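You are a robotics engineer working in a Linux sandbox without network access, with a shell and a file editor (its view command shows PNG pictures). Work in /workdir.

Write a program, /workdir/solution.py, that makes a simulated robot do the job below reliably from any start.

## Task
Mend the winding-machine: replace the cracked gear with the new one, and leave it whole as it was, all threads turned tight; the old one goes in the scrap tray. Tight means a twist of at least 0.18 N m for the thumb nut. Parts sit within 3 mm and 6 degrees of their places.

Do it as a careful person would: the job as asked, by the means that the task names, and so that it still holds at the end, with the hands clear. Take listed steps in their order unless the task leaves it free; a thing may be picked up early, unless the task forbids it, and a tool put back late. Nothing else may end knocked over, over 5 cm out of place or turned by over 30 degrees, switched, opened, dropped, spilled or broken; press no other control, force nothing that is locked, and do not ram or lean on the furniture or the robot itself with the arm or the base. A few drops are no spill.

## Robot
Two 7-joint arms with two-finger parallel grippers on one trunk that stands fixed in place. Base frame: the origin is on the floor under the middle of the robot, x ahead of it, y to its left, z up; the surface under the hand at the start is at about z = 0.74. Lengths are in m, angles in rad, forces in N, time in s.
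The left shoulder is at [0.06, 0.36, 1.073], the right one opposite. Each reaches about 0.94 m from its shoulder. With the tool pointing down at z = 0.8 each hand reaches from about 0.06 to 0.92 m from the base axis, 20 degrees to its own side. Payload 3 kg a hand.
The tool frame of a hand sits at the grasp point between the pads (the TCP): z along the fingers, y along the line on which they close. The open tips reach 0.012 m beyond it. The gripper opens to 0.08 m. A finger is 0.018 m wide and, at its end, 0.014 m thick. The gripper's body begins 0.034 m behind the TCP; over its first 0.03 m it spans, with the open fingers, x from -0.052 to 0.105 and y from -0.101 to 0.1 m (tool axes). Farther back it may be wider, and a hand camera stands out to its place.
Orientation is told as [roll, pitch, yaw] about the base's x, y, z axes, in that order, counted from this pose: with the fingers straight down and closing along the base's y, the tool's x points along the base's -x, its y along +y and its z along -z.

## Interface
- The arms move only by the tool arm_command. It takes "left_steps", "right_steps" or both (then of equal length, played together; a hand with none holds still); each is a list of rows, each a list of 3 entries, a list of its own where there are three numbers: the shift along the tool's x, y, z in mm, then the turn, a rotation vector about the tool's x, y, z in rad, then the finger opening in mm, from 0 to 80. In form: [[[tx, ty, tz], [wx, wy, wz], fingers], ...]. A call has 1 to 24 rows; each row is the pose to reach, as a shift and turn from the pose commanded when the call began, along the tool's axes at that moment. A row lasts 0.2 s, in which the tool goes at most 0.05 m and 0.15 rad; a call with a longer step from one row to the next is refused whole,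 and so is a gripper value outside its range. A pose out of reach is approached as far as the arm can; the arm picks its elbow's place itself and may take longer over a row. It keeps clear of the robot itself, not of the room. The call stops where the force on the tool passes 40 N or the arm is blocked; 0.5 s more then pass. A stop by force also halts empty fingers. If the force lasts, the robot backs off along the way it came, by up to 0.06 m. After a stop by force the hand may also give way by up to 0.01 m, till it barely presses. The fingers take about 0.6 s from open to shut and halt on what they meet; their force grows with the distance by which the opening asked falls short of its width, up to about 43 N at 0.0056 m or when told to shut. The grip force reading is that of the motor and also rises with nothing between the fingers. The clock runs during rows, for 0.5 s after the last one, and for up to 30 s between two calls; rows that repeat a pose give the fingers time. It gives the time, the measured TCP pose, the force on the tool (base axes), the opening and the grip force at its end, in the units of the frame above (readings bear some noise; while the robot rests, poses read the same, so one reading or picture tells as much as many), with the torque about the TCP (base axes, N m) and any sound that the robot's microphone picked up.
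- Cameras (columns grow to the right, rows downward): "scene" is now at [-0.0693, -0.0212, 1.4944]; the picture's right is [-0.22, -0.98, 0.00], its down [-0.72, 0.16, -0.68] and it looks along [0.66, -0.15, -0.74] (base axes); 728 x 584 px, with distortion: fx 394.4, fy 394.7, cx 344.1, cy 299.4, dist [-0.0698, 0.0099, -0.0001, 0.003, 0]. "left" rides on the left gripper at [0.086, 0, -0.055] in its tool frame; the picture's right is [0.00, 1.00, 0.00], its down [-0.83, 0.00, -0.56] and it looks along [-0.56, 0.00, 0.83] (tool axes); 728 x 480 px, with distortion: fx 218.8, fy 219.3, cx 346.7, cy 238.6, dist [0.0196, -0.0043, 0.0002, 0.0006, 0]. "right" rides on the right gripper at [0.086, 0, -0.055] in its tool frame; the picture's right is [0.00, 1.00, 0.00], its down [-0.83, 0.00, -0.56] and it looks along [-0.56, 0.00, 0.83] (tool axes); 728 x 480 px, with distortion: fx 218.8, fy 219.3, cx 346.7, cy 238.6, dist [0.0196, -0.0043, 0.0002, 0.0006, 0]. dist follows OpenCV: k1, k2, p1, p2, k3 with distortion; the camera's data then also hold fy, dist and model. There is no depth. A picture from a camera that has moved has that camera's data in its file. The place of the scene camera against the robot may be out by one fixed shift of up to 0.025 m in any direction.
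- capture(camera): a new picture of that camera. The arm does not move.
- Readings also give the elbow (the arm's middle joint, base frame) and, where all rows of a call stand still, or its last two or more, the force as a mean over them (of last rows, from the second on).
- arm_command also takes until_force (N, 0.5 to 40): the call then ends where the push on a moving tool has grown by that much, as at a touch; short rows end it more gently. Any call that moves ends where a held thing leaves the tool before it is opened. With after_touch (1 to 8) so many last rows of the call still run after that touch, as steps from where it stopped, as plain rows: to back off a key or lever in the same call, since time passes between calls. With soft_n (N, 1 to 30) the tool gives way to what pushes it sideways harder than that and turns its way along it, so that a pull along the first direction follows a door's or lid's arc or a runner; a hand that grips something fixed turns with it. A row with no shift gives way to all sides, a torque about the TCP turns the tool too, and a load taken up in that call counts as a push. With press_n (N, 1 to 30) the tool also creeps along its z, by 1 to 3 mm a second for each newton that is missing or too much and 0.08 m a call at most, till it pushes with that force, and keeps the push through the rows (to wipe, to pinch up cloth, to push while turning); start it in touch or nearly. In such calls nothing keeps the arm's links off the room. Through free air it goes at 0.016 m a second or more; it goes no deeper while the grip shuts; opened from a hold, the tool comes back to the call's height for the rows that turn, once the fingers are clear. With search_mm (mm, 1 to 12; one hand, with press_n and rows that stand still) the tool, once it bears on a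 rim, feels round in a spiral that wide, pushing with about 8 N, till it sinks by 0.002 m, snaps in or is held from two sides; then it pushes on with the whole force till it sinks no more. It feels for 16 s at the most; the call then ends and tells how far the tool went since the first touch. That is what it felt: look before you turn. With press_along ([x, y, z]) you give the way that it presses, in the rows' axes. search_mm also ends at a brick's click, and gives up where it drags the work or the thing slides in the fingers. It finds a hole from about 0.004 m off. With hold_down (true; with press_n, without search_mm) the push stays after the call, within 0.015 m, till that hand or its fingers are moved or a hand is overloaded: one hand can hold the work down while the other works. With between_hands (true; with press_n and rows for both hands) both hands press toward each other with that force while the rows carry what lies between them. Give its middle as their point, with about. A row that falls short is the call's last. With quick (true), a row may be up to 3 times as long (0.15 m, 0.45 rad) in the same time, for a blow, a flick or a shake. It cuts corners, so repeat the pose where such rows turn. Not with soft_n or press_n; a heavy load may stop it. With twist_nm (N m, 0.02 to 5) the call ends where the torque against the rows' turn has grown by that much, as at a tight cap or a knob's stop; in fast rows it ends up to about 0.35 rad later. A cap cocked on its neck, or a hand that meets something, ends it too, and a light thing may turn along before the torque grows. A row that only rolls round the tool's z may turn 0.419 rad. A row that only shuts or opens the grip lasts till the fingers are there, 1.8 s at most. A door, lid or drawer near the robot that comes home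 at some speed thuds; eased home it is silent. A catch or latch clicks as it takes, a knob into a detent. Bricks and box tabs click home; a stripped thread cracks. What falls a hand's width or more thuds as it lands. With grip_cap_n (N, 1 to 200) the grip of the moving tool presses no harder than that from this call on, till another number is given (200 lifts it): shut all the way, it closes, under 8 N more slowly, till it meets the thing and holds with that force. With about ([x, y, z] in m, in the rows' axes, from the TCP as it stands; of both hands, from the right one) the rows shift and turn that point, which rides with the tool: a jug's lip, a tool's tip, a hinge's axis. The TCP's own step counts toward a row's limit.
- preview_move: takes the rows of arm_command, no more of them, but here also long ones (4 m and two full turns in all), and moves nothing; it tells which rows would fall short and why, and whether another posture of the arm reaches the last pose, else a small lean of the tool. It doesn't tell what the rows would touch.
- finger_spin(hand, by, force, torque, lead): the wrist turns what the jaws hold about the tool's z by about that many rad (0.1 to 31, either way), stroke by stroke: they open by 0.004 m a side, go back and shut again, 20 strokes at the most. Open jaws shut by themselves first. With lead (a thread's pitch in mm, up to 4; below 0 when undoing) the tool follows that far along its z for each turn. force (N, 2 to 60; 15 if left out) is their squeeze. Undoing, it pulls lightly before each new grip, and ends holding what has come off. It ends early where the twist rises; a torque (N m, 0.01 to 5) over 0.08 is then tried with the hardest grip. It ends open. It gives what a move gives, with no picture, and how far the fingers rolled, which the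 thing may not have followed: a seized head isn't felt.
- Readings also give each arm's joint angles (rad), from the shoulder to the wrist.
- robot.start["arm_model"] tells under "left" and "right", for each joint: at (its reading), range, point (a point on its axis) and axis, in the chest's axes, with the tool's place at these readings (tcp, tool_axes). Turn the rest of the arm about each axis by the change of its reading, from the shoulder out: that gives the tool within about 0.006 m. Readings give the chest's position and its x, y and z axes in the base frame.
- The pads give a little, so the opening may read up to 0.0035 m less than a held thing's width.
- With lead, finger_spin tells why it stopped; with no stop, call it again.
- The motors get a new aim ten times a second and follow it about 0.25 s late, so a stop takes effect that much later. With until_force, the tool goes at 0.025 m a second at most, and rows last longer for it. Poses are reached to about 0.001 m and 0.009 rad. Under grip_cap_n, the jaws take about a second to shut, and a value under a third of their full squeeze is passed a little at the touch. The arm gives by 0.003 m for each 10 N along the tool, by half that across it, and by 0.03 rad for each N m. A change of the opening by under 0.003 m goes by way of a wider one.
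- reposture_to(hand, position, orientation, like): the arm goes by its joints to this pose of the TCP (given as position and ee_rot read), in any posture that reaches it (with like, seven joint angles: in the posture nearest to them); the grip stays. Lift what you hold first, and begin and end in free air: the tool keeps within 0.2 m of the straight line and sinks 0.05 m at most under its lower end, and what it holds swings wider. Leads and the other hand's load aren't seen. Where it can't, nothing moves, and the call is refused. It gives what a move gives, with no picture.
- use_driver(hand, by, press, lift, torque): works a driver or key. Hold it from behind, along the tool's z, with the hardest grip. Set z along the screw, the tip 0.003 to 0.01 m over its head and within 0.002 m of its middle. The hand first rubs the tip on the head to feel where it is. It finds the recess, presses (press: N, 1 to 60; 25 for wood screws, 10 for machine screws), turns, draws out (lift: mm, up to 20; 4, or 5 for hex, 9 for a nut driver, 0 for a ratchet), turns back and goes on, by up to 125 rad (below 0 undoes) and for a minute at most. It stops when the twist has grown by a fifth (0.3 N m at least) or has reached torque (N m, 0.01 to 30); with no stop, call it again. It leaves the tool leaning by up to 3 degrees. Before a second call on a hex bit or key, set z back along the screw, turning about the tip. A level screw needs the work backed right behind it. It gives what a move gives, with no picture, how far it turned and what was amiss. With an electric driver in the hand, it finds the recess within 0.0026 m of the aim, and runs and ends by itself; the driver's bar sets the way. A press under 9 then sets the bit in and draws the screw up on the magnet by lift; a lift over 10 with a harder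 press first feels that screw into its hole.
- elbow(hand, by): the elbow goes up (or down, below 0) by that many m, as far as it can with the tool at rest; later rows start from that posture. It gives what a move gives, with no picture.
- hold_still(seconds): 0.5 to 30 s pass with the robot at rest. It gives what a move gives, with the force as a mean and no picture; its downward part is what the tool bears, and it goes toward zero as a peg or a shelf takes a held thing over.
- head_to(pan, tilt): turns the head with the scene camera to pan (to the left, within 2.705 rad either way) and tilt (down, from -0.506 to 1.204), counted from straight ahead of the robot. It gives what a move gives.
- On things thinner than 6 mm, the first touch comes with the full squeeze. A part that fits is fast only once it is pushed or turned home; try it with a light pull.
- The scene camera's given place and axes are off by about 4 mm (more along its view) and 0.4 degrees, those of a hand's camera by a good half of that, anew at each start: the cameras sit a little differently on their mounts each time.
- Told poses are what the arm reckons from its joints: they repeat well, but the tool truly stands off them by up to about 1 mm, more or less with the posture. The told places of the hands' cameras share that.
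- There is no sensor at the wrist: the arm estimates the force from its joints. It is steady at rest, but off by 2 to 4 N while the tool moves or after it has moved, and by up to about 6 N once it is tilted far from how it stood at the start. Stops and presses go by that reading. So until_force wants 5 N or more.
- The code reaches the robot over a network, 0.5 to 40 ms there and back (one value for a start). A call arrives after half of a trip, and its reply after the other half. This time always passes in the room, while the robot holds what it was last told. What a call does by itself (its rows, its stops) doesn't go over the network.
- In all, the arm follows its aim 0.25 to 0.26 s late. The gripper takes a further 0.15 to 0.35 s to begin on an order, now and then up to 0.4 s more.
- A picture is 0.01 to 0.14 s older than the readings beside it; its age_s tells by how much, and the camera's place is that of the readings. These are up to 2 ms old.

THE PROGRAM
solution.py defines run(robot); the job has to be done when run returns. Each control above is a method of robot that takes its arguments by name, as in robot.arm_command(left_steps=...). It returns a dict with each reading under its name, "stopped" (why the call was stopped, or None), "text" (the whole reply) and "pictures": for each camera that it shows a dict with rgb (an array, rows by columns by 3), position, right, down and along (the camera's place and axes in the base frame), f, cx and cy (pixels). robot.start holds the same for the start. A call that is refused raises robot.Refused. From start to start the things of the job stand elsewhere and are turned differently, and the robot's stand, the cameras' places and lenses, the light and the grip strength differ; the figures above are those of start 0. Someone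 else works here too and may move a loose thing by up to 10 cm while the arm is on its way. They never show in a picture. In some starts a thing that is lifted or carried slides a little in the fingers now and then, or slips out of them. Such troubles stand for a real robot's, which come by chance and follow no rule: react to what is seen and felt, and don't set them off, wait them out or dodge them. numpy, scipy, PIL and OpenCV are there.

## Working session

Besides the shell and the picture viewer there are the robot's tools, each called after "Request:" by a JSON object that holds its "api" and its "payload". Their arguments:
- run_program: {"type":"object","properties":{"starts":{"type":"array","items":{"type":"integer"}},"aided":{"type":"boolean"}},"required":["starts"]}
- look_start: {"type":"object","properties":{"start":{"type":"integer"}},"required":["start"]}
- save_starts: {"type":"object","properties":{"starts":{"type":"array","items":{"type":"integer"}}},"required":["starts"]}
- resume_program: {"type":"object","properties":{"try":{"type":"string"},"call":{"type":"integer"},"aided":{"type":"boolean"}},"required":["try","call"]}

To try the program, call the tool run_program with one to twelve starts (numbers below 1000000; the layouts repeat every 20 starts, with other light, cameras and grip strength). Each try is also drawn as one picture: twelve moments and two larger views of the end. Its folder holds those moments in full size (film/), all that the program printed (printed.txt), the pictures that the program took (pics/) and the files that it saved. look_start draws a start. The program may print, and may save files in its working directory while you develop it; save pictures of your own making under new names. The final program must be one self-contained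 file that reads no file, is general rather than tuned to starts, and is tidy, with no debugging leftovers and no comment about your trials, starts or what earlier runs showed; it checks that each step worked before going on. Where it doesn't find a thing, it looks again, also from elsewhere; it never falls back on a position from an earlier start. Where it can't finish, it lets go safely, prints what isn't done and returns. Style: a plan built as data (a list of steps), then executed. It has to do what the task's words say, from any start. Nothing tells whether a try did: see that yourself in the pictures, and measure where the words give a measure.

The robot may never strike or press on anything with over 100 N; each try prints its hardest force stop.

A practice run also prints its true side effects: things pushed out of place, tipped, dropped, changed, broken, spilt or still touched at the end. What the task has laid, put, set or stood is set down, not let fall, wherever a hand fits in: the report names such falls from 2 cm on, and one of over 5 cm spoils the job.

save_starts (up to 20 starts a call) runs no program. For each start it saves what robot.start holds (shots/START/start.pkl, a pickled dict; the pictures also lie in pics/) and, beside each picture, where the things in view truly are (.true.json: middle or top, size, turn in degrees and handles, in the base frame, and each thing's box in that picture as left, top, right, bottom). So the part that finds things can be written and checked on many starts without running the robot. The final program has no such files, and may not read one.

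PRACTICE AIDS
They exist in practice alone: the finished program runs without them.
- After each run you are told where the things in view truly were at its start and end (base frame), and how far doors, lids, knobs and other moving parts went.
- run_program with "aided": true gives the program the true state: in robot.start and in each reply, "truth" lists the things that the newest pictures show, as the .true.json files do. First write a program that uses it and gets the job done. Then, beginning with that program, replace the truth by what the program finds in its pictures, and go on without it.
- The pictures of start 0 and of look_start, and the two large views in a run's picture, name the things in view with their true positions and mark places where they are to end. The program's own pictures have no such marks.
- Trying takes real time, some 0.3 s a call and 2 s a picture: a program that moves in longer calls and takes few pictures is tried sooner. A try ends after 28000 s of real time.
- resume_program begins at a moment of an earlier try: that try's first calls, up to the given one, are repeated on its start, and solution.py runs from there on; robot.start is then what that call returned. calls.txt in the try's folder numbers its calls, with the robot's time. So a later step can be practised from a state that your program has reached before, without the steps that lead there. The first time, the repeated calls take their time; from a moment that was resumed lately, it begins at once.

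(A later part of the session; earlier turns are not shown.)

View /workdir/runs/018_start147/film.png

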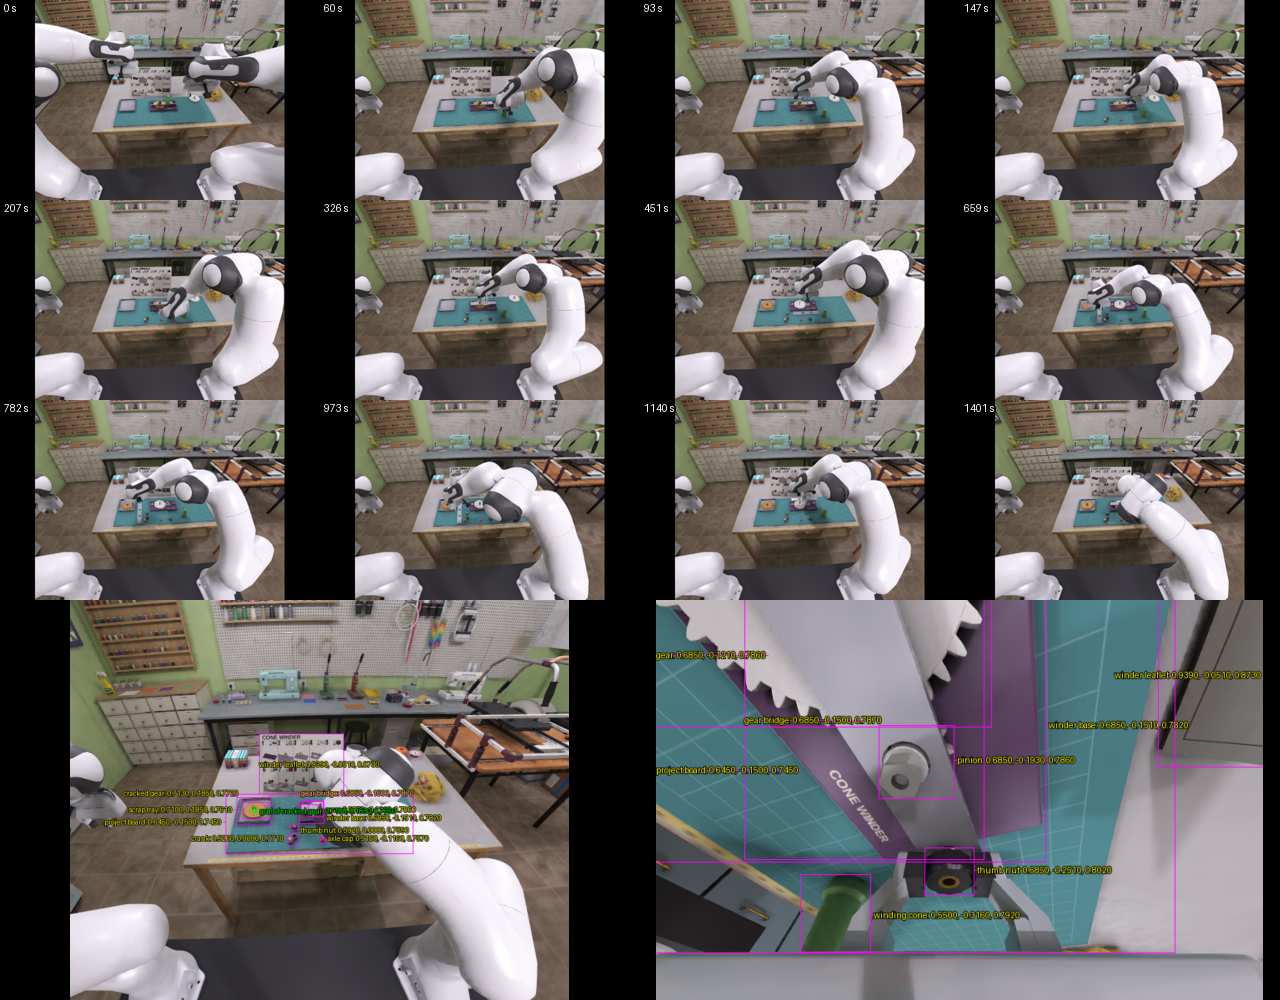

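```bash
cd /workdir; awk '$1>445 && $1<600' runs/018_start147/log.txt | cut -c1-220 | head -120
```

```text
 445.9      . r 12 [164.8  -4.6  60.6] -1.57 50.0  -> [ 565.6 -153.3  841.1] [ 0.1  0.  90.2] w49.7 g0 f [-0.6 -0.3 -1.8] tz -0.07 q [ 0.1  0.4  0.2  2.2 -0.2  0.5 -1.1]  
 447.0      . r 2 [-1.1  0.1 53.8] 0.01 50.0  -> [ 565.5 -152.4  787. ] [ 0.1  0.  89.6] w49.7 g0 f [ 0.3 -0.3 -1.4] tz 0.03 q [ 0.2  0.5  0.2  2.2 -0.2  0.4 -1. ]  
 447.0      PIC 44 right
 447.0      SIGHT bridge (564.1 -152.3 751.3 y89.8 t0.0) moved [-1.2 -0.1 -0. ] share 0.10 ERR [-26.9  16.7   0.3] yaw -0.2 tilt 0
 447.0      > search bridge
 447.8        . r 1 [  0.    0.1 -18.4] -0.00 50.0  -> [ 564.8 -152.5  804.2] [ 0.2  0.  89.5] w49.7 g0 f [-1.1 -1.3 -1.3] tz -0.04 q [ 0.2  0.5  0.2  2.2 -0.2  0.5 -1. ]  
 450.7        . r 12 [ -0.7 -45.2 -97.3] 1.56 50.0  -> [ 610.7 -151.7  903.3] [ 0.1 -0.3 -0.2] w49.7 g0 f [-1.  -2.7 -1.7] tz -0.1 q [ 0.4  0.3 -0.   2.1  0.   0.7  0.4]  
 450.7        PIC 45 right
 450.7        SIGHT bridge (797.3 159.2 751.0 y165.0 t0.0) moved [-3.7 -0.8 -0. ] share 0.23 ERR [206.3 328.2  -0. ] yaw 75.0 tilt 0
 450.7        SIGHT bridge (797.4 177.3 751.0 y142.4 t0.0) moved [-3.6 -2.7 -0. ] share 0.15 ERR [206.4 346.3  -0. ] yaw 52.4 tilt 0
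 450.7        SIGHT bridge (798.7 141.9 751.0 y168.5 t0.0) moved [-2.3 -2.1 -0. ] share 0.32 ERR [207.7 310.9  -0. ] yaw 78.5 tilt 0
 450.7        SIGHT bridge (790.7 129.2 751.0 y168.7 t0.0) moved [ 5.7 -2.8  0. ] share 0.27 ERR [199.7 298.2  -0. ] yaw 78.7 tilt 0
 450.7        SIGHT bridge (687.7 -151.0 783.3 y89.4 t0.2) moved [ 3.1 -1.3  0. ] share 0.26 ERR [96.7 18.  32.3] yaw -0.6 tilt 0
 450.7        SIGHT bridge (798.3 137.2 751.0 y173.6 t0.0) moved [-0.4 -4.7 -0. ] share 0.42 ERR [207.3 306.2  -0. ] yaw 83.6 tilt 0
 450.7        SIGHT bridge (804.0 138.8 751.0 y-102.6 t0.0) moved [ 5.3 -3.2  0. ] share 0.10 ERR [213.  307.8  -0. ] yaw 167.4 tilt 0
 450.7        SIGHT bridge (798.9 137.6 751.0 y173.9 t0.0) moved [-4.8 -4.3 -0. ] share 0.46 ERR [207.9 306.6  -0. ] yaw 83.9 tilt 0
 450.7        SIGHT bridge (797.8 145.2 751.0 y165.0 t0.0) moved [-0.9 -1.7 -0. ] share 0.32 ERR [206.8 314.2  -0. ] yaw 75.0 tilt 0
 450.7        SIGHT bridge (797.8 135.4 751.0 y177.0 t0.0) moved [ 4.2 -6.5 -0. ] share 0.31 ERR [206.8 304.4  -0. ] yaw 87.0 tilt 0
 450.7        SIGHT bridge (798.4 135.6 751.0 y177.2 t0.0) moved [-0.3 -1.4 -0. ] share 0.33 ERR [207.4 304.6  -0. ] yaw 87.2 tilt 0
 453.9        . r 7 [-74.3 257.2   2.8] -0.00 50.0  -> [684.  105.6 900.4] [-0.3  0.   0.4] w49.7 g0 f [-1.9 -1.1 -2.2] tz -0.03 q [ 0.6  1.  -0.   1.   0.   1.2  0.6]  
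 453.9        PIC 46 right
 453.9        SIGHT bridge (810.2 252.7 751.0 y15.7 t0.0) moved [1.2 4.7 0. ] share 0.12 ERR [219.2 421.7  -0. ] yaw -74.3 tilt 0
 453.9        SIGHT bridge (589.9 -168.4 751.0 y-90.2 t0.0) moved [0.9 3.6 0. ] share 0.79 ERR [-1.1  0.6 -0. ] yaw 179.8 tilt 0
 453.9        SIGHT bridge (644.5 266.0 751.0 y-39.2 t0.0) moved [ 3.5 -6.  -0. ] share 0.07 ERR [ 53.5 435.   -0. ] yaw -129.2 tilt 0
 453.9        SIGHT bridge (589.9 -155.8 751.0 y89.8 t0.0) moved [0.9 0.2 0. ] share 0.31 ERR [-1.1 13.2 -0. ] yaw -0.2 tilt 0
 453.9        SIGHT bridge (684.5 -152.4 783.4 y89.3 t0.2) moved [-0.1 -2.7  0. ] share 0.33 ERR [93.5 16.6 32.4] yaw -0.7 tilt 0
 453.9        SIGHT bridge (589.9 -168.4 751.0 y-90.2 t0.0) moved [-0.  0.  0.] share 0.79 ERR [-1.1  0.6 -0. ] yaw 179.8 tilt 0
 453.9        SIGHT bridge (587.9 -166.4 751.0 y4.2 t0.0) moved [-1.9  2.  -0. ] share 0.24 ERR [-3.1  2.6 -0. ] yaw -85.8 tilt 0
 453.9      SETBACK the bridge leaves no room for the hand
 453.9  > free_hand
 455.9    . r 1 [-0.  0. -0.] -0.00 50.0  -> [684.  105.6 899.9] [-0.2  0.   0.5] w49.7 g0 f [-2.7 -1.3 -2.8] tz -0.05 q [ 0.6  1.  -0.   1.   0.   1.2  0.6]  
 456.6    . r 1 [ -0.   -0.1 -30. ] 0.00 50.0  -> [684.  105.3 929.6] [-0.2  0.   0.5] w49.7 g0 f [-1.1 -1.2 -3.2] tz 0.06 q [ 0.6  0.9 -0.   1.   0.   1.2  0.6]  
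 456.6  > fit bridge
 456.6    > retrieve bridge
 456.6      > look_round bridge
 458.8        . r 8 [ 111.9 -260.1   65.7] 0.68 80.0  -> [ 573.8 -154.8  864. ] [  0.3   0.2 -38.7] w79.7 g0 f [-1.5 -1.5 -0.4] tz 0.0 q [ 0.5  0.3 -0.2  2.2  0.1  0.6  1. ]  
 458.8        PIC 47 right
 461.6        . r 11 [-17.7 -20.2  -1.2] -1.40 80.0  -> [ 575.  -181.9  864.9] [-0.1  0.1 42.4] w79.7 g0 f [-1.7 -1.2 -1. ] tz 0.02 q [ 0.3  0.3  0.1  2.2 -0.   0.6 -0.4]  
 461.6        PIC 48 right
 464.5        . r 11 [-16.4 -19.7  -0.1] -1.39 80.0  -> [ 600.4 -186.6  864.9] [ -0.2  -0.2 121.3] w79.7 g0 f [-0.3 -1.3 -2.1] tz -0.18 q [ 0.   0.4  0.3  2.2 -0.2  0.6 -1.7]  
 464.5        PIC 49 right
 467.3        . r 11 [-17.7 -20.2  -0. ] -1.40 80.0  -> [ 608.4 -159.6  865.4] [   0.2   -0.1 -157.9] w79.7 g0 f [-0.5 -0.8 -1.1] tz -0.04 q [-0.1  0.5  0.5  2.1 -0.4  0.7 -2.9]  
 467.3        PIC 50 right
 467.3      FALLEN bridge 0.14 (591.2 -168.6 751.6 y89.7 t0.2) share 0.85 w 0.54 CERR [0.2 0.4 0.6] truetilt 0 yaw -90.0
 467.3      STANDS bridge False (591.2 -168.6 751.6 y-90.3 t0.2)
 467.3      DRAG bridge [ 4.2  3.  14.1] yaw 30 pull [-21.7  12.5   0. ]
 481.4      . r 23 [-14.4   0.5  49.7] 3.00 2.0  -> [ 595.4 -165.3  815. ] [ 0.4 -0.2 29.6] w2.6 g0 f [-1.2 -0.9 -0.7] tz 0.04 q [ 0.4  0.5 -0.1  2.1  0.1  0.5 -0.2]  
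 482.1      . r 1 [ 0.3 -0.5 20.3] -0.01 2.0  -> [ 595.  -166.   795.4] [ 0.   0.2 30.3] w2.6 g0 f [-1.  -1.6 -1.2] tz -0.08 q [ 0.4  0.5 -0.1  2.1  0.1  0.5 -0.2]  
 482.8      . r 1 [-0.5  0.1 -0. ] 0.01 2.0  -> [ 595.6 -166.5  795.4] [ 0.   0.2 29.7] w2.6 g0 f [-1.3 -1.9 -1.2] tz -0.14 q [ 0.4  0.5 -0.1  2.1  0.1  0.5 -0.2]  
 483.5      . r 1 [-0.2  0.8 -0. ] -0.01 2.0  -> [ 596.  -164.9  795.3] [-0.3 -0.3 30.2] w2.6 g0 f [-0.8 -2.  -0.4] tz -0.11 q [ 0.4  0.5 -0.1  2.1  0.1  0.5 -0.2]  
 487.8      . r 22 [ 1.1 -0.2 31.6] 0.00 2.0 {'until_force': 5} -> [ 594.4 -165.5  771.4] [ 0.   0.2 29.7] w2.6 g0 f [ 0.7 -0.9 -1.1] tz -0.08 q [ 0.4  0.6 -0.1  2.1  0.1  0.4 -0.2] stopped in row 19 (right hand): the fo
 493.1      . r 24 [12.6 21.6  0. ] -0.00 2.0 {'press_n': 7} -> [ 576.8 -155.   771.4] [-0.1 -0.1 29.6] w1.8 g0 f [ 2.5 -3.1  6.6] tz 0.0 q [ 0.4  0.6 -0.1  2.2  0.1  0.4 -0.2]  
 493.8      . r 1 [ -0.   -0.  -15.3] -0.00 2.0  -> [ 573.  -153.5  782.2] [ 0.   0.2 29.7] w2.6 g0 f [-1.4  0.4 -2.7] tz -0.07 q [ 0.4  0.5 -0.1  2.2  0.1  0.4 -0.2]  
 494.5      . r 1 [ -2.5  -3.2 -19.2] 0.00 2.0  -> [ 577.2 -155.1  801.9] [ 0.   0.2 29.7] w2.6 g0 f [-1.   0.4 -2.7] tz -0.05 q [ 0.4  0.5 -0.1  2.2  0.1  0.5 -0.2]  
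 494.5      > look_round bridge
 495.3        . r 1 [ 0.   0.  -3.5] -0.00 2.0  -> [ 577.3 -155.2  804.6] [ 0.   0.2 29.7] w2.6 g0 f [-0.8 -0.2 -2.9] tz -0.07 q [ 0.4  0.5 -0.1  2.2  0.1  0.5 -0.2]  
 498.2        . r 12 [  2.7  12.2 -61. ] 1.49 80.0  -> [ 568.7 -146.   866.1] [  0.4   0.2 -55.7] w79.6 g0 f [ 0.6  0.5 -2.7] tz 0.02 q [ 0.8  0.4 -0.3  2.2  0.2  0.6  1.2]  
 498.2        PIC 51 right
 501.0        . r 11 [-16.6 -19.3   0.3] -1.40 80.0  -> [ 561.8 -170.7  865.7] [-0.2  0.3 24.4] w79.6 g0 f [-1.3 -1.3 -1. ] tz -0.05 q [ 0.5  0.3 -0.1  2.3  0.1  0.6 -0.1]  
 501.0        PIC 52 right
 503.8        . r 11 [-16.8 -19.8   0.1] -1.39 80.0  -> [ 585.  -181.6  864.9] [ -0.3   0.1 104.4] w79.6 g0 f [-3.  -0.6 -0.4] tz 0.04 q [ 0.3  0.3  0.1  2.2 -0.   0.6 -1.5]  
 503.8        PIC 53 right
 506.7        . r 11 [-16.2 -19.9  -0.7] -1.39 80.0  -> [ 600.8 -161.4  865.5] [  -0.6   -0.2 -176. ] w79.6 g0 f [ 0.  -2.5 -0.6] tz -0.09 q [ 0.   0.4  0.3  2.1 -0.2  0.6 -2.7]  
 506.7        PIC 54 right
 506.7      FALLEN bridge 0.14 (577.2 -160.2 751.3 y91.4 t0.1) share 0.86 w 0.58 CERR [ 0.2 -0.1  0.3] truetilt 0 yaw -88.0
 506.7      STANDS bridge False (577.2 -160.2 751.3 y-88.6 t0.1)
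 506.7      > pick_up_as_it_lies bridge
 518.5        . r 14 [-20.  -74.5  58.9] 1.61 50.0  -> [575.5 -87.4 807.4] [ 0.1 12.2 91.6] w49.7 g0 f [-0.5 -1.3 -2.1] tz 0.0 q [ 0.6  0.6 -0.1  2.  -0.2  0.7 -0.9]  
 519.3        . r 1 [0.6 0.  0.4] 0.00 50.0  -> [575.4 -88.3 807.6] [ 0.  12.2 91.2] w49.7 g0 f [ 0.2 -2.3 -2.9] tz -0.01 q [ 0.6  0.6 -0.1  2.  -0.2  0.7 -0.9]  
 522.8        . r 15 [-9.2 -0.1 41.6] -0.00 50.0 {'until_force': 7} -> [575.8 -88.3 765. ] [ 0.  11.8 91.2] w49.7 g0 f [ 0.3 -1.6 -1.3] tz 0.04 q [ 0.6  0.7 -0.1  2.  -0.2  0.6 -0.9]  
 523.9        . r 1 [ 0. -0. -0.] 0.00 28.0 {'grip_cap_n': 200.0} -> [575.8 -88.3 765. ] [ 0.  11.8 91.2] w35.7 g26 f [-0.1 -1.3  0.3] tz 0.09 q [ 0.6  0.7 -0.1  2.  -0.2  0.6 -0.9]  
 523.9        > lift
 526.0          . r 8 [  6.3  -0.  -30.2] 0.00 28.0 {'until_force': 7.0} -> [576.1 -88.3 795.8] [ 0.1 11.9 91.2] w35.7 g26 f [-0.7 -1.6 -3.5] tz -0.11 q [ 0.6  0.6 -0.1  2.  -0.2  0.7 -0.9]  
 526.0      PINCHED bridge w35.7/36.0 o50 tcp [-72.1   0.   13.8] hand [ 0 12 91] tilt 0 CERR [-0.5  0.6 -0.1] truetilt 0 yaw -89.0
 526.0      BERTH [  0  12 180] (613.0 68.0 751.0 y-0.2 t0.0)
 526.0      > set_down
 530.2        . r 12 [-149.5   32.1  -53.1] -1.51 28.0  -> [539.6  68.2 816.8] [ -0.1  11.9 179.9] w35.7 g26 f [-1.4 -0.8 -2.7] tz 0.06 q [ 0.6  0.6  0.2  1.9 -0.5  0.5 -2. ]  
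 531.1        . r 2 [-6.4 -0.  36.5] 0.00 28.0  -> [541.   68.5 779.9] [  0.   12.1 179.8] w35.7 g27 f [-1.1 -1.9 -1.8] tz 0.12 q [ 0.6  0.7  0.1  1.9 -0.6  0.4 -2. ]  
 534.2        . r 17 [-5.3  0.2 24.6] 0.00 28.0 {'until_force': 6} -> [541.3  68.9 765.2] [  0.   12.1 179.8] w35.7 g27 f [-1.7  0.3  0.3] tz 0.13 q [ 0.6  0.7  0.1  1.9 -0.6  0.4 -1.9] stopped in row 13 (right hand): th
 535.3        . r 1 [-0.  0.  0.] -0.00 50.0  -> [541.3  68.9 765.2] [  0.   12.1 179.8] w50.7 g0 f [-1.  -0.6  1.3] tz 0.09 q [ 0.6  0.7  0.1  1.9 -0.6  0.4 -1.9]  
 536.0        . r 1 [  4.7   0.  -22. ] -0.00 50.0  -> [540.8  67.9 787.7] [  0.   12.1 179.8] w50.7 g0 f [-0.1  0.4  0.1] tz 0.07 q [ 0.6  0.7  0.1  1.9 -0.6  0.4 -2. ]  
 536.8      . r 1 [  3.9   0.  -18.4] -0.00 50.0  -> [540.8  67.9 806.1] [  0.   12.1 179.8] w50.7 g0 f [-0.1 -0.2 -0.6] tz 0.08 q [ 0.6  0.6  0.2  1.9 -0.5  0.5 -2. ]  
 537.8      . r 2 [  2.4   0.  -11.3] -0.00 50.0  -> [540.6  68.1 818.1] [  0.1   0.  179.9] w50.7 g0 f [-0.8  0.2  0.1] tz 0.02 q [ 0.4  0.7  0.3  1.8 -0.3  0.7 -2.2]  
 537.8      > look_round bridge
 543.2        . r 24 [ 47.8  -6.4 -41.7] 3.12 80.0  -> [588.7  74.2 858.8] [0.  0.2 0.8] w79.7 g0 f [ 1.2 -1.2  0.1] tz -0.05 q [ 0.9  0.7 -0.2  1.7  0.2  0.8  0.6]  
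 544.3        . r 3 [-5.7  1.  -6.2] 0.39 80.0  -> [594.6  75.4 865.8] [  0.1   0.2 -21.3] w79.7 g0 f [-0.8 -1.2 -0.3] tz 0.01 q [ 1.   0.7 -0.3  1.6  0.3  0.9  0.9]  
 544.3        PIC 55 right
 547.1        . r 11 [-16.4 -19.9   0.7] -1.40 80.0  -> [603.1  51.7 864.8] [-0.4  0.  58.8] w79.7 g0 f [-0.8 -2.2 -1.1] tz 0.06 q [ 0.7  0.7 -0.1  1.7  0.   0.8 -0.4]  
 547.1        PIC 56 right
 550.0        . r 11 [-15.6 -19.7  -0.1] -1.39 80.0  -> [627.9  54.4 864.6] [  0.    0.  138.8] w79.7 g0 f [-1.5  1.4 -0.1] tz -0.02 q [ 0.5  0.7  0.2  1.6 -0.2  0.9 -1.7]  
 550.0        PIC 57 right
 552.8        . r 11 [-16.7 -20.1  -0.5] -1.40 80.0  -> [628.4  81.  865.6] [  -0.2    0.4 -141.3] w79.7 g0 f [-1.7 -0.8 -0.9] tz 0.09 q [ 0.3  0.8  0.4  1.5 -0.4  0.9 -3. ]  
 552.8        PIC 58 right
 552.8      FALLEN bridge 0.14 (613.3 68.4 759.4 y-0.3 t179.9) share 0.82 w 0.50 CERR [0.3 0.4 0.4] truetilt 0 yaw 0.0
 552.8      STANDS bridge False (613.3 68.4 751.4 y-0.3 t0.1)
 552.8      > pick_up_as_it_lies bridge
 565.4        . r 6 [-19.3   1.1  65.6] 0.68 50.0  -> [613.5  67.8 799.9] [ -0.3  -6.7 179.7] w49.7 g0 f [-1.3 -0.8 -1.9] tz -0.09 q [ 0.4  0.9  0.3  1.5 -0.2  0.9 -2.4]  
 566.1        . r 1 [ 0.9 -0.6 -0.1] -0.00 50.0  -> [615.2  68.6 799.9] [ -0.3  -5.8 179.8] w49.7 g0 f [-1.2 -1.2 -1.9] tz -0.12 q [ 0.4  0.9  0.3  1.5 -0.2  0.9 -2.4]  
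 566.8        . r 1 [-0.8  0.2  0.1] 0.00 50.0  -> [614.4  68.7 799.8] [  0.2  -5.8 179.7] w49.7 g0 f [-1.5 -1.4 -1.9] tz -0.08 q [ 0.4  0.9  0.3  1.5 -0.3  0.9 -2.4]  
 569.7        . r 12 [ 3.5  0.2 34.2] -0.00 50.0 {'until_force': 7} -> [614.1  68.3 765.4] [ -0.1  -6.2 179.8] w49.7 g0 f [-1.1 -1.5 -0.8] tz -0.01 q [ 0.4  1.   0.3  1.4 -0.3  0.9 -2.4]  
 570.8        . r 1 [-0.  0. -0.] 0.00 28.0 {'grip_cap_n': 200.0} -> [614.1  68.4 765.6] [  0.   -6.1 179.8] w35.6 g33 f [-0.5 -3.   0.2] tz 0.08 q [ 0.4  1.   0.3  1.4 -0.3  0.9 -2.4]  
 570.8        > lift
 573.2          . r 9 [ -3.6   0.  -34.1] 0.00 28.0 {'until_force': 7.0} -> [613.9  68.2 800.3] [  0.   -6.2 179.8] w35.6 g33 f [-0.4 -0.7 -3.3] tz -0.03 q [ 0.4  0.9  0.3  1.5 -0.2  0.9 -2.4]  
 573.2      PINCHED bridge w35.6/36.0 o50 tcp [ 1.  -0.  13.9] hand [  0  -6 180] tilt 0 CERR [-0.2  0.2  0.4] truetilt 0 yaw 0.0
 573.2      BERTH [  0  -6 180] (613.0 68.0 751.0 y-0.2 t0.0)
 573.2      > set_down
 575.9        . r 2 [0.2 0.2 0.3] 0.00 28.0  -> [613.9  68.2 800. ] [ -0.1  -6.2 179.8] w35.6 g33 f [-0.6 -0.8 -2.9] tz -0.02 q [ 0.4  0.9  0.3  1.5 -0.2  0.9 -2.4]  
 576.6        . r 1 [ 2.3  0.2 20. ] 0.00 28.0  -> [614.4  67.7 779.9] [ -0.1  -6.1 179.8] w35.6 g32 f [-2.1  0.1 -2.3] tz -0.1 q [ 0.4  0.9  0.3  1.4 -0.2  0.9 -2.4]  
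 579.6        . r 17 [ 2.3 -0.2 24.9] 0.00 28.0 {'until_force': 6} -> [614.3  67.9 765.7] [  0.1  -5.9 179.8] w35.6 g33 f [-1.1 -1.   0.2] tz 0.04 q [ 0.4  1.   0.3  1.4 -0.2  0.9 -2.4] stopped in row 12 (right hand): th
 580.5        . r 1 [-0. -0. -0.] -0.00 50.0  -> [614.3  67.9 765.6] [  0.1  -5.9 179.8] w49.7 g0 f [-1.1 -0.8  0.3] tz 0.05 q [ 0.4  1.   0.3  1.4 -0.2  0.9 -2.4]  
 581.2        . r 1 [ -2.3   0.  -22.4] -0.00 50.0  -> [614.5  67.5 787.3] [  0.1  -6.  179.8] w49.7 g0 f [-1.8 -0.9 -1.6] tz -0.01 q [ 0.4  0.9  0.3  1.5 -0.2  0.9 -2.4]  
 582.7      . r 1 [ -1.3   0.  -12.6] 0.00 50.0  -> [614.4  68.2 801. ] [  0.1  -5.9 179.8] w49.7 g0 f [-2.6  0.2 -1.5] tz 0.05 q [ 0.4  0.9  0.3  1.5 -0.2  0.9 -2.4]  
 583.4      . r 1 [ -1.6   0.7 -16.2] -0.00 50.0  -> [613.9  67.  816.6] [ -0.2   0.1 179.7] w49.7 g0 f [-0.5 -2.7 -1.8] tz 0.07 q [ 0.4  0.8  0.3  1.6 -0.3  0.8 -2.3]  
 583.4      > look_round bridge
 589.5        . r 24 [-16.5  -9.2 -43. ] -3.06 80.0  -> [597.5  75.9 859.1] [ 0.   0.1 -4.7] w79.6 g0 f [-1.2  0.2 -1.5] tz 0.11 q [ 0.9  0.7 -0.3  1.6  0.2  0.8  0.6]  
 590.6        . r 3 [ 2.3  1.3 -5.9] 0.40 80.0  -> [595.3  77.  865.4] [ -0.3   0.  -28.1] w79.6 g0 f [ 0.2 -0.9 -2.8] tz -0.02 q [ 1.   0.7 -0.4  1.6  0.3  0.9  1. ]  
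 590.6        PIC 59 right
 593.4        . r 11 [-16.5 -19.3   0.5] -1.40 80.0  -> [600.7  53.4 865.3] [ 0.1 -0.2 52.6] w79.6 g0 f [-0.9  0.2  0.8] tz -0.03 q [ 0.8  0.7 -0.1  1.7  0.1  0.8 -0.3]  
 593.4        PIC 60 right
 596.4        . r 11 [-15.4 -20.6   0.3] -1.39 80.0  -> [626.5  53.  864.7] [ -0.3   0.2 132.2] w79.6 g0 f [-1.8  1.  -0.5] tz 0.02 q [ 0.5  0.7  0.1  1.6 -0.1  0.9 -1.6]  
```

```bash
cd /workdir; cat dev/t19.py; cat dev/base.py | head -60
```

```text
import sys; A=sys.argv[1:]; sys.argv=sys.argv[:1]
exec(open('dev/t18.py').read())
for a in A:
    r,name,k=a.split(':'); n=pics(r,'FALLEN '+name)[int(k)]; trial(r,range(n-3,n+1),name,.14)
import numpy as np, cv2, pickle
from scipy.spatial.transform import Rotation as Rot
R0=np.diag([-1.,1.,-1.])
def rot(yaw=0,pitch=0,roll=0): return Rot.from_euler('xyz',[roll,pitch,yaw]).as_matrix()@R0
class Arm:
    def __init__(s,robot,side):
        s.r=robot; s.side=side; s.take(robot.start); s.cp=s.p.copy(); s.cR=s.R.copy(); s.g=80 if s.w>0.078 else (0 if s.gf>5 else s.w*1000)
    def take(s,o):
        s.o=o; h=s.side
        s.p=np.array(o[h+'_position']); e=o[h+'_ee_rot']; s.e=e; s.R=rot(e[2],e[1],e[0]); s.w=o[h+'_gripper_width']; s.f=np.array(o[h+'_ft_force']); s.gf=o[h+'_grip_force']; s.t=o[h+'_wrist_torque']
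    def show(s,tag=''):
        extra=[l[:90] if l.startswith('stopped') else l for l in s.o['text'].split('\n') if not l.startswith(('zzz','left','right','chest','head','time_s'))]
        print(tag,'t',s.o['time_s'],'p',s.p,'e',s.e,'f',s.f,'tq',s.t,'w',s.w,'gf',s.gf,extra)
    def sync(s): s.cp=s.p.copy(); s.cR=s.R.copy()
    def go(s,p=None,R=None,g=None,v=0.045,w=0.14,hold=0,**kw):
        p=s.cp if p is None else np.array(p,float); R=s.cR if R is None else R
        if g is not None: s.g=g
        while True:
            d=s.cR.T@(p-s.cp); rv=Rot.from_matrix(s.cR.T@R).as_rotvec()
            n=max(1,int(np.ceil(max(np.linalg.norm(d)/v,np.linalg.norm(rv)/w))))
            m=min(n,24-hold)
            rows=[[list(d*1000*(i+1)/n),list(rv*(i+1)/n),s.g] for i in range(m)]
            rows+= [rows[-1]]*hold
            o=s.r.arm_command(**{s.side+'_steps':rows},**kw); s.take(o)
            s.cp=s.cp+s.cR@d*m/n; s.cR=s.cR@Rot.from_rotvec(rv*m/n).as_matrix()
            if o['stopped'] or 'press_n' in kw: s.sync(); return o
            if m==n: return o
    def snap(s,name,cam=None):
        cam=cam or s.side
        o=s.r.capture(camera=cam); pic=o['pictures'][cam]
        pic['tcp']=s.p; pic['R']=s.R; pic['w']=s.w; pic['truth']=o.get('truth')
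        pickle.dump(pic,open(name+'.pkl','wb')); cv2.imwrite(name+'.png',pic['rgb'][:,:,::-1]); return o
def truth(o,name):
    t=o['truth']
    if isinstance(t,dict): t=t['things']
    return [x for x in t if x['name']==name and 'centre' in x]
def tshow(o,*names):
    for n in names:
        for t in truth(o,n): print('   T',n,t['centre'],t['size'],t['yaw'],t['tilt'],t['foot_top_z'])
import builtins
_log=open('log.txt','w')
def print(*a):
    builtins.print(*a,file=_log,flush=True)
np.set_printoptions(precision=4,suppress=True,linewidth=200)
import time
def rollrows(a0,a1,g,dz=0):
    n=int(np.ceil(abs(a1-a0)/0.41))
    return [[[0,0,dz*(i+1)/n],[0,0,a0+(a1-a0)*(i+1)/n],g] for i in range(n)]
def roll(a,ang,g,pre=None,post=None,dz=0,**kw):
    rows=([[[0,0,0],[0,0,0],pre]] if pre is not None else [])+rollrows(0,ang,g,dz)
    if post is not None: rows.append(rows[-1][:2]+[post])
    o=a.r.arm_command(**{a.side+'_steps':rows},**kw); a.take(o); a.g=rows[-1][2]
    a.cp=a.cp+a.cR@np.array([0,0,dz/1000]); a.cR=a.cR@Rot.from_rotvec([0,0,ang]).as_matrix()
    if o['stopped']: a.sync()
    return o
def tl(o,*names):
    print('   T',[(n[-6:],t['centre'],t['yaw'],t['tilt'],t['foot_top_z'][0]) for n in names for t in truth(o,n)])
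def grip(a,g,**kw):
    o=a.r.arm_command(**{a.side+'_steps':[[[0,0,0],[0,0,0],g]]},**kw); a.take(o); a.g=g; return o
def xy(p,z): return np.array([p[0],p[1],z])
```

```bash
cd /workdir; awk '$1>1061 && $1<1262' runs/018_start147/log.txt | grep -v ' \. r ' | cut -c1-200 | head -120;  awk '$1>1228 && $1<1250' runs/018_start147/log.txt | cut -c1-240
```

```text
1061.5        PIC 110 right
1061.5      FALLEN bridge 0.14 (600.1 68.2 751.4 y179.9 t0.4) share 0.63 w 0.21 CERR [-12.9   0.2   0.4] truetilt 0 yaw -180.0
1061.5      STANDS bridge True (600.1 68.3 751.3 y179.9 t0.0)
1074.7    PIC 111 right
1074.7    SIGHT winder (684.5 -150.2 751.3 y-0.2 t0.3) moved [-0.1 -0.4 -0.1] share 0.94 ERR [-0.5  0.8  0.3] yaw -0.2 tilt 0
1074.7    > take_hold bridge
1081.0      PIC 112 right
1081.0      SIGHT bridge (599.8 68.4 751.2 y180.0 t0.1) moved [-0.3  0.1 -0.1] share 0.88 ERR [-13.2   0.4   0.2] yaw 180.0 tilt 0
1081.0      SIGHT bridge (599.8 68.4 751.3 y180.0 t0.2) moved [0. 0. 0.] share 0.85 ERR [-13.2   0.4   0.3] yaw 180.0 tilt 0
1081.0      SIGHT bridge (598.2 68.4 751.1 y-0.0 t0.1) moved [-1.6  0.  -0.1] share 0.69 ERR [-14.8   0.4   0.1] yaw -0.0 tilt 0
1085.8    HELD bridge w35.4 (-0.5 0.0 -14.3 y-0.0 t0.3) ERR [-13.5   0.4   0.3] yaw 180.0 tilt 0
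1085.8    > lift
1087.1    > insert bridge
1091.9      > check_hold
1091.9        PIC 113 right
1091.9        INHAND bridge [ 0.  -0.  -0.1 -2.6  1.   0.9] share 0.72 ERR [-0.5 12.7  0.7] yaw 179.6 tilt 0
1097.5      > check_hold
1097.5        PIC 114 right
1097.5        INHAND bridge [ 0.1 -0.  -0.1 -3.1 -1.8  0.6] share 0.80 ERR [-0.4 12.8  0.3] yaw 179.7 tilt 0
1119.3      > check_hold
1119.3        PIC 115 right
1119.3        INHAND bridge [ 0.2 -0.   0.  -1.6 -9.9 -1.4] share 0.80 ERR [-0.  12.5  0.2] yaw 179.4 tilt 0
1138.0      SETBACK the bridge does not go onto its seat
1138.0  > free_hand
1138.0    > lift
1140.1    > put_aside
1143.3      PIC 116 right
1143.3      > set_down
1152.7  > fit bridge
1156.3    PIC 117 right
1156.3    SIGHT winder (684.8 -149.9 751.4 y-0.2 t0.3) moved [0.2 0.2 0.1] share 0.93 ERR [-0.2  0.1  0.4] yaw -0.2 tilt 0
1156.3    > take_hold bridge
1160.4      PIC 118 right
1160.4      SIGHT bridge (565.4 -152.0 751.1 y89.4 t0.0) moved [ 0.4 -0.   0.2] share 0.54 ERR [ 0.4 13.   0.1] yaw 179.4 tilt 0
1160.4      > search bridge
1164.1        PIC 119 right
1164.1        SIGHT bridge (796.7 159.4 751.0 y162.1 t0.0) moved [-4.3 -0.6 -0. ] share 0.25 ERR [231.7 324.4  -0. ] yaw -107.9 tilt 0
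1164.1        SIGHT bridge (794.3 175.4 751.0 y141.4 t0.0) moved [-6.7 -0.6 -0. ] share 0.15 ERR [229.3 340.4  -0. ] yaw -128.6 tilt 0
1164.1        SIGHT bridge (798.2 141.5 751.0 y165.8 t0.0) moved [ 1.2 -2.5  0. ] share 0.35 ERR [233.2 306.5  -0. ] yaw -104.2 tilt 0
1164.1        SIGHT bridge (792.6 128.0 751.0 y165.8 t0.0) moved [ 3.6 -0.   0. ] share 0.25 ERR [227.6 293.   -0. ] yaw -104.2 tilt 0
1164.1        SIGHT bridge (687.7 -150.7 783.4 y89.2 t0.3) moved [ 3.  -0.9  0. ] share 0.26 ERR [122.7  14.3  32.4] yaw 179.2 tilt 0
1164.1        SIGHT bridge (798.0 141.1 751.0 y165.6 t0.0) moved [-0.2 -0.4  0. ] share 0.35 ERR [233.  306.1  -0. ] yaw -104.4 tilt 0
1164.1        SIGHT bridge (798.3 143.4 751.0 y-103.8 t0.0) moved [0. 2. 0.] share 0.13 ERR [233.3 308.4  -0. ] yaw -13.8 tilt 0
1164.1        SIGHT bridge (798.6 141.0 751.0 y165.7 t0.0) moved [-4.6 -0.5 -0. ] share 0.37 ERR [233.6 306.   -0. ] yaw -104.3 tilt 0
1164.1        SIGHT bridge (797.5 141.9 751.0 y166.2 t0.0) moved [-0.7 -4.6 -0. ] share 0.34 ERR [232.5 306.9  -0. ] yaw -103.8 tilt 0
1164.1        SIGHT bridge (795.7 132.8 751.0 y174.5 t0.0) moved [ 2.5 -8.7 -0. ] share 0.28 ERR [230.7 297.8  -0. ] yaw -95.5 tilt 0
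1164.1        SIGHT bridge (797.1 131.8 751.0 y172.8 t0.0) moved [-1.1 -4.7 -0. ] share 0.37 ERR [232.1 296.8  -0. ] yaw -97.2 tilt 0
1167.1        PIC 120 right
1167.1        SIGHT bridge (810.8 237.4 751.0 y14.2 t0.0) moved [1.8 1.4 0. ] share 0.11 ERR [245.8 402.4  -0. ] yaw 104.2 tilt 0
1167.1        SIGHT bridge (564.6 -149.5 751.0 y-90.5 t0.0) moved [-0.4  2.5  0. ] share 0.27 ERR [-0.4 15.5 -0. ] yaw -0.5 tilt 0
1167.1        SIGHT bridge (642.0 269.2 751.0 y-47.5 t0.0) moved [ 1.  -2.8 -0. ] share 0.06 ERR [ 77.  434.2  -0. ] yaw 42.5 tilt 0
1167.1        SIGHT bridge (792.1 241.9 751.0 y177.0 t0.0) moved [ 3.1 -2.1  0. ] share 0.07 ERR [227.1 406.9  -0. ] yaw -93.0 tilt 0
1167.1        SIGHT bridge (685.0 -152.4 783.4 y88.6 t0.3) moved [ 0.3 -2.7  0. ] share 0.32 ERR [120.   12.6  32.4] yaw 178.6 tilt 0
1167.1        SIGHT bridge (683.9 -152.5 783.4 y87.1 t0.3) moved [-1.1 -0.1 -0. ] share 0.30 ERR [118.9  12.5  32.4] yaw 177.1 tilt 0
1167.1        SIGHT bridge (684.2 -154.6 783.4 y-179.0 t0.3) moved [-0.8 -2.2 -0. ] share 0.13 ERR [119.2  10.4  32.4] yaw -89.0 tilt 0
1167.1        SIGHT bridge (684.6 -153.1 783.4 y86.1 t0.3) moved [-5.4 -0.7 -0. ] share 0.33 ERR [119.6  11.9  32.4] yaw 176.1 tilt 0
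1167.1        SIGHT bridge (684.2 -152.7 783.4 y86.3 t0.3) moved [-0.8 -5.3 -0. ] share 0.31 ERR [119.2  12.3  32.4] yaw 176.3 tilt 0
1167.1        SIGHT bridge (682.5 -153.4 783.4 y89.1 t0.3) moved [ 2.5 -0.9  0. ] share 0.27 ERR [117.5  11.6  32.4] yaw 179.1 tilt 0
1167.1        SIGHT bridge (684.2 -155.5 783.4 y86.3 t0.3) moved [-0.8  2.  -0. ] share 0.26 ERR [119.2   9.5  32.4] yaw 176.3 tilt 0
1170.4        PIC 121 right
1170.4        SIGHT bridge (801.0 248.8 750.9 y-178.0 t0.0) moved [-8.  -3.2 -0. ] share 0.07 ERR [236.  413.8  -0.1] yaw -88.0 tilt 0
1170.4        SIGHT bridge (800.6 231.6 751.0 y-177.6 t0.0) moved [-0.4 -4.4 -0. ] share 0.14 ERR [235.6 396.6  -0. ] yaw -87.6 tilt 0
1170.4        SIGHT bridge (809.0 212.0 751.0 y-165.0 t0.0) moved [0. 0. 0.] share 0.00 ERR [244. 377.  -0.] yaw -75.0 tilt 0
1170.4        SIGHT bridge (645.5 265.7 751.0 y-27.7 t0.0) moved [ 0.5 -2.3 -0. ] share 0.15 ERR [ 80.5 430.7  -0. ] yaw 62.3 tilt 0
1170.4        SIGHT bridge (685.9 -149.5 783.4 y76.3 t0.3) moved [ 1.2  0.3 -0. ] share 0.29 ERR [120.9  15.5  32.4] yaw 166.3 tilt 0
1170.4        SIGHT bridge (684.2 -150.7 783.4 y71.6 t0.3) moved [-1.7 -1.2  0. ] share 0.25 ERR [119.2  14.3  32.4] yaw 161.6 tilt 0
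1170.4        SIGHT bridge (678.8 -151.3 783.4 y168.5 t0.3) moved [-7.1 -1.8 -0. ] share 0.12 ERR [113.8  13.7  32.4] yaw -101.5 tilt 0
1170.4        SIGHT bridge (689.5 -149.0 783.4 y68.3 t0.3) moved [-1.4  0.5 -0. ] share 0.25 ERR [124.5  16.   32.4] yaw 158.3 tilt 0
1170.4        SIGHT bridge (688.4 -148.4 783.4 y69.3 t0.3) moved [ 2.5 -4.   0. ] share 0.22 ERR [123.4  16.6  32.4] yaw 159.3 tilt 0
1170.4        SIGHT bridge (683.0 -150.5 783.4 y74.5 t0.3) moved [ 2.1 -1.   0. ] share 0.26 ERR [118.   14.5  32.4] yaw 164.5 tilt 0
1170.4        SIGHT bridge (686.5 -152.1 783.4 y69.0 t0.3) moved [ 0.6  2.4 -0. ] share 0.23 ERR [121.5  12.9  32.4] yaw 159.0 tilt 0
1174.5        PIC 122 right
1174.5        SIGHT bridge (565.2 -164.7 751.0 y-90.6 t0.0) moved [ 0.2 -0.7  0. ] share 1.00 ERR [0.2 0.3 0. ] yaw -0.6 tilt 0
1174.5        SIGHT bridge (565.4 -152.0 751.0 y89.4 t0.0) moved [ 0.4 -8.  -0. ] share 0.61 ERR [ 0.4 13.  -0. ] yaw 179.4 tilt 0
1174.5        SIGHT bridge (564.4 -237.2 751.0 y-90.6 t0.0) moved [-0.6 -1.2 -0. ] share 0.50 ERR [ -0.6 -72.2  -0. ] yaw -0.6 tilt 0
1174.5        SIGHT bridge (563.6 -315.9 751.0 y-90.6 t0.0) moved [-1.4  0.1 -0. ] share 0.41 ERR [  -1.4 -150.9   -0. ] yaw -0.6 tilt 0
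1174.5        SIGHT bridge (684.8 -149.1 783.4 y88.5 t0.3) moved [ 0.1  0.7 -0. ] share 0.17 ERR [119.8  15.9  32.4] yaw 178.5 tilt 0
1174.5        SIGHT bridge (565.2 -164.7 751.0 y-90.6 t0.0) moved [-0.  0.  0.] share 1.00 ERR [0.2 0.3 0. ] yaw -0.6 tilt 0
1174.5        SIGHT bridge (565.6 -167.8 751.0 y-2.3 t0.0) moved [ 0.3 -3.1  0. ] share 0.44 ERR [ 0.6 -2.8  0. ] yaw 87.7 tilt 0
1181.6      PIC 123 right
1181.6      SIGHT bridge (565.2 -165.1 750.9 y-90.6 t0.0) moved [-0.1 -0.4 -0.1] share 0.97 ERR [ 0.2 -0.1 -0.1] yaw -0.6 tilt 0
1181.6      SIGHT bridge (565.2 -165.1 750.9 y-90.6 t0.1) moved [ 0.  0. -0.] share 0.97 ERR [ 0.2 -0.1 -0.1] yaw -0.6 tilt 0
1181.6      SIGHT bridge (565.2 -164.9 750.9 y89.4 t0.1) moved [ 0.   0.2 -0. ] share 0.82 ERR [ 0.2  0.1 -0.1] yaw 179.4 tilt 0
1187.2    HELD bridge w35.7 (-0.4 0.0 -13.5 y0.2 t0.3) ERR [-0.3 -0.1 -0.1] yaw -0.6 tilt 0
1187.2    > lift
1189.3    > insert bridge
1189.3      SETBACK the bridge leaves no room for the hand
1189.3  > free_hand
1189.3    > lift
1190.0    > put_aside
1190.0      BERTH [ 0  0 30] (673.0 -364.0 751.0 y29.8 t0.0)
1197.2      PIC 124 right
1197.2      BERTH [ 0  0 90] (573.0 -152.0 751.0 y89.8 t0.0)
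1197.2      > set_down
1210.0  > fit bridge
1210.0    > retrieve bridge
1210.0      > look_round bridge
1214.8        PIC 125 right
1217.5        PIC 126 right
1220.3        PIC 127 right
1223.1        PIC 128 right
1223.1      FALLEN bridge 0.14 (573.8 -152.0 759.1 y-90.2 t179.0) share 0.86 w 0.58 CERR [-0.3  0.   0.1] truetilt 0 yaw -90.0
1223.1      STANDS bridge True (573.7 -152.0 751.1 y89.8 t0.0)
1233.5    PIC 129 right
1233.5    SIGHT winder (684.7 -149.9 751.6 y-0.2 t0.3) moved [-0.1  0.1  0.2] share 0.93 ERR [-0.3  0.1  0.6] yaw -0.2 tilt 0
1233.5    > take_hold bridge
1237.5      PIC 130 right
1237.5      SIGHT bridge (573.7 -151.7 751.3 y89.9 t0.0) moved [0.1 0.3 0.2] share 0.97 ERR [-0.3  0.3  0.3] yaw -0.1 tilt 0
1237.5      SIGHT bridge (573.7 -151.7 751.3 y89.9 t0.0) moved [-0. -0.  0.] share 0.97 ERR [-0.3  0.3  0.3] yaw -0.1 tilt 0
1237.5      SIGHT bridge (573.7 -152.0 751.3 y-90.1 t0.0) moved [-0.  -0.3  0. ] share 0.81 ERR [-0.3  0.   0.3] yaw 179.9 tilt 0
1243.1    HELD bridge w35.7 (0.0 0.0 -13.6 y-0.3 t0.2) ERR [-0.4  0.3  0.3] yaw -0.3 tilt 0
1243.1    > lift
1246.7      SETBACK the bridge is not in the fingers
1246.7  > free_hand
1249.0  > fit bridge
1249.0    > retrieve bridge
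1249.0      > look_round bridge
1253.8        PIC 131 right
1256.5        PIC 132 right
1259.3        PIC 133 right
1233.5    . r 23 [135.3 -16.3 -35.6] 3.05 80.0  -> [ 729.4 -150.9  901.1] [ 0.2  0.1 -0.2] w79.7 g0 f [-3.1 -2.4  0.6] tz 0.03 q [ 0.8  0.8 -0.7  1.5  0.6  1.  -0. ]  
1233.5    PIC 129 right
1233.5    SIGHT winder (684.7 -149.9 751.6 y-0.2 t0.3) moved [-0.1  0.1  0.2] share 0.93 ERR [-0.3  0.1  0.6] yaw -0.2 tilt 0
1233.5    > take_hold bridge
1236.6      . r 12 [155.5  -2.1  61.3] -1.57 50.0  -> [ 573.7 -152.   839.8] [-0.4  0.1 90.1] w49.7 g0 f [-2.5 -0.8 -2.5] tz 0.08 q [ 0.8  0.4 -0.4  2.2  0.3  0.6 -1.4]  
1237.5      . r 2 [-0.1  0.4 52.7] 0.01 50.0  -> [ 574.  -152.4  787.4] [ 0.2  0.2 89.6] w49.7 g0 f [-0.7 -1.6 -1.8] tz 0.07 q [ 0.8  0.6 -0.4  2.2  0.4  0.5 -1.5]  
1237.5      PIC 130 right
1237.5      SIGHT bridge (573.7 -151.7 751.3 y89.9 t0.0) moved [0.1 0.3 0.2] share 0.97 ERR [-0.3  0.3  0.3] yaw -0.1 tilt 0
1237.5      SIGHT bridge (573.7 -151.7 751.3 y89.9 t0.0) moved [-0. -0.  0.] share 0.97 ERR [-0.3  0.3  0.3] yaw -0.1 tilt 0
1237.5      SIGHT bridge (573.7 -152.0 751.3 y-90.1 t0.0) moved [-0.  -0.3  0. ] share 0.81 ERR [-0.3  0.   0.3] yaw 179.9 tilt 0
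1238.3      . r 1 [-0.7  0.3 -0. ] -0.01 50.0  -> [ 573.9 -151.4  787.2] [ 0.1 -0.4 90.1] w49.7 g0 f [-1.6 -1.6 -1.8] tz 0.08 q [ 0.8  0.6 -0.4  2.2  0.4  0.5 -1.5]  
1239.0      . r 1 [ 0.3  0.2 -0.2] 0.00 50.0  -> [ 572.8 -151.8  787.1] [ 0.2  0.2 90.1] w49.7 g0 f [-3.6 -1.8 -1.3] tz 0.08 q [ 0.8  0.6 -0.4  2.2  0.4  0.5 -1.5]  
1240.6      . r 5 [-0.2 -1.  22.3] 0.00 50.0 {'until_force': 12} -> [ 574.4 -151.7  765.3] [-0.4 -0.3 89.6] w49.7 g0 f [-1.9 -0.7 -1.4] tz -0.05 q [ 0.7  0.6 -0.3  2.2  0.4  0.4 -1.5]  
1241.3      . r 1 [0.  0.7 0.5] -0.00 50.0  -> [ 573.6 -151.8  764.7] [ 0.2  0.2 89.6] w49.7 g0 f [-2.4 -1.6 -1.6] tz -0.02 q [ 0.8  0.6 -0.3  2.1  0.4  0.4 -1.5]  
1242.0      . r 1 [-0.1 -0.1 -0.1] -0.00 50.0  -> [ 573.7 -151.7  764.9] [ 0.2  0.2 90.2] w49.7 g0 f [-2.9 -1.6 -2.5] tz -0.01 q [ 0.8  0.6 -0.3  2.1  0.4  0.4 -1.5]  
1243.1      . r 1 [-0.  0. -0.] -0.00 28.0 {'grip_cap_n': 200.0} -> [ 573.7 -151.7  764.9] [ 0.2  0.2 90.1] w35.7 g27 f [-2.7 -1.2 -1.8] tz -0.06 q [ 0.8  0.6 -0.3  2.1  0.4  0.4 -1.5]  
1243.1    HELD bridge w35.7 (0.0 0.0 -13.6 y-0.3 t0.2) ERR [-0.4  0.3  0.3] yaw -0.3 tilt 0
1243.1    > lift
1245.2      . r 8 [  0.1   0.1 -30. ] -0.00 28.0 {'until_force': 7.0} -> [ 573.9 -151.4  795.1] [ 0.2  0.2 90.2] w27.7 g0 f [ 0.2 -0.9 -0.6] tz -0.04 q [ 0.8  0.5 -0.4  2.2  0.4  0.5 -1.5]  
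1246.7      SETBACK the bridge is not in the fingers
1246.7  > free_hand
1247.6    . r 1 [-0.  0.  0.] -0.00 50.0  -> [ 573.9 -151.4  794.9] [ 0.2  0.2 90.2] w49.7 g0 f [ 0.1 -0.7 -0.5] tz 0.0 q [ 0.8  0.5 -0.4  2.2  0.4  0.5 -1.5]  
1248.3    . r 1 [  0.1   0.1 -21.5] -0.00 50.0  -> [ 572.7 -151.9  816. ] [ 0.1  0.1 90.2] w49.7 g0 f [-0.6 -0.7 -0.4] tz -0.05 q [ 0.8  0.5 -0.4  2.2  0.4  0.5 -1.4]  
1249.0    . r 1 [-0.5 -1.2 -8.9] 0.00 50.0  -> [ 575.1 -151.5  825.4] [ 0.   0.1 90.2] w49.7 g0 f [-1.4 -0.9 -0.8] tz -0.03 q [ 0.8  0.5 -0.4  2.2  0.4  0.6 -1.4]  
1249.0  > fit bridge
1249.0    > retrieve bridge
1249.0      > look_round bridge
```

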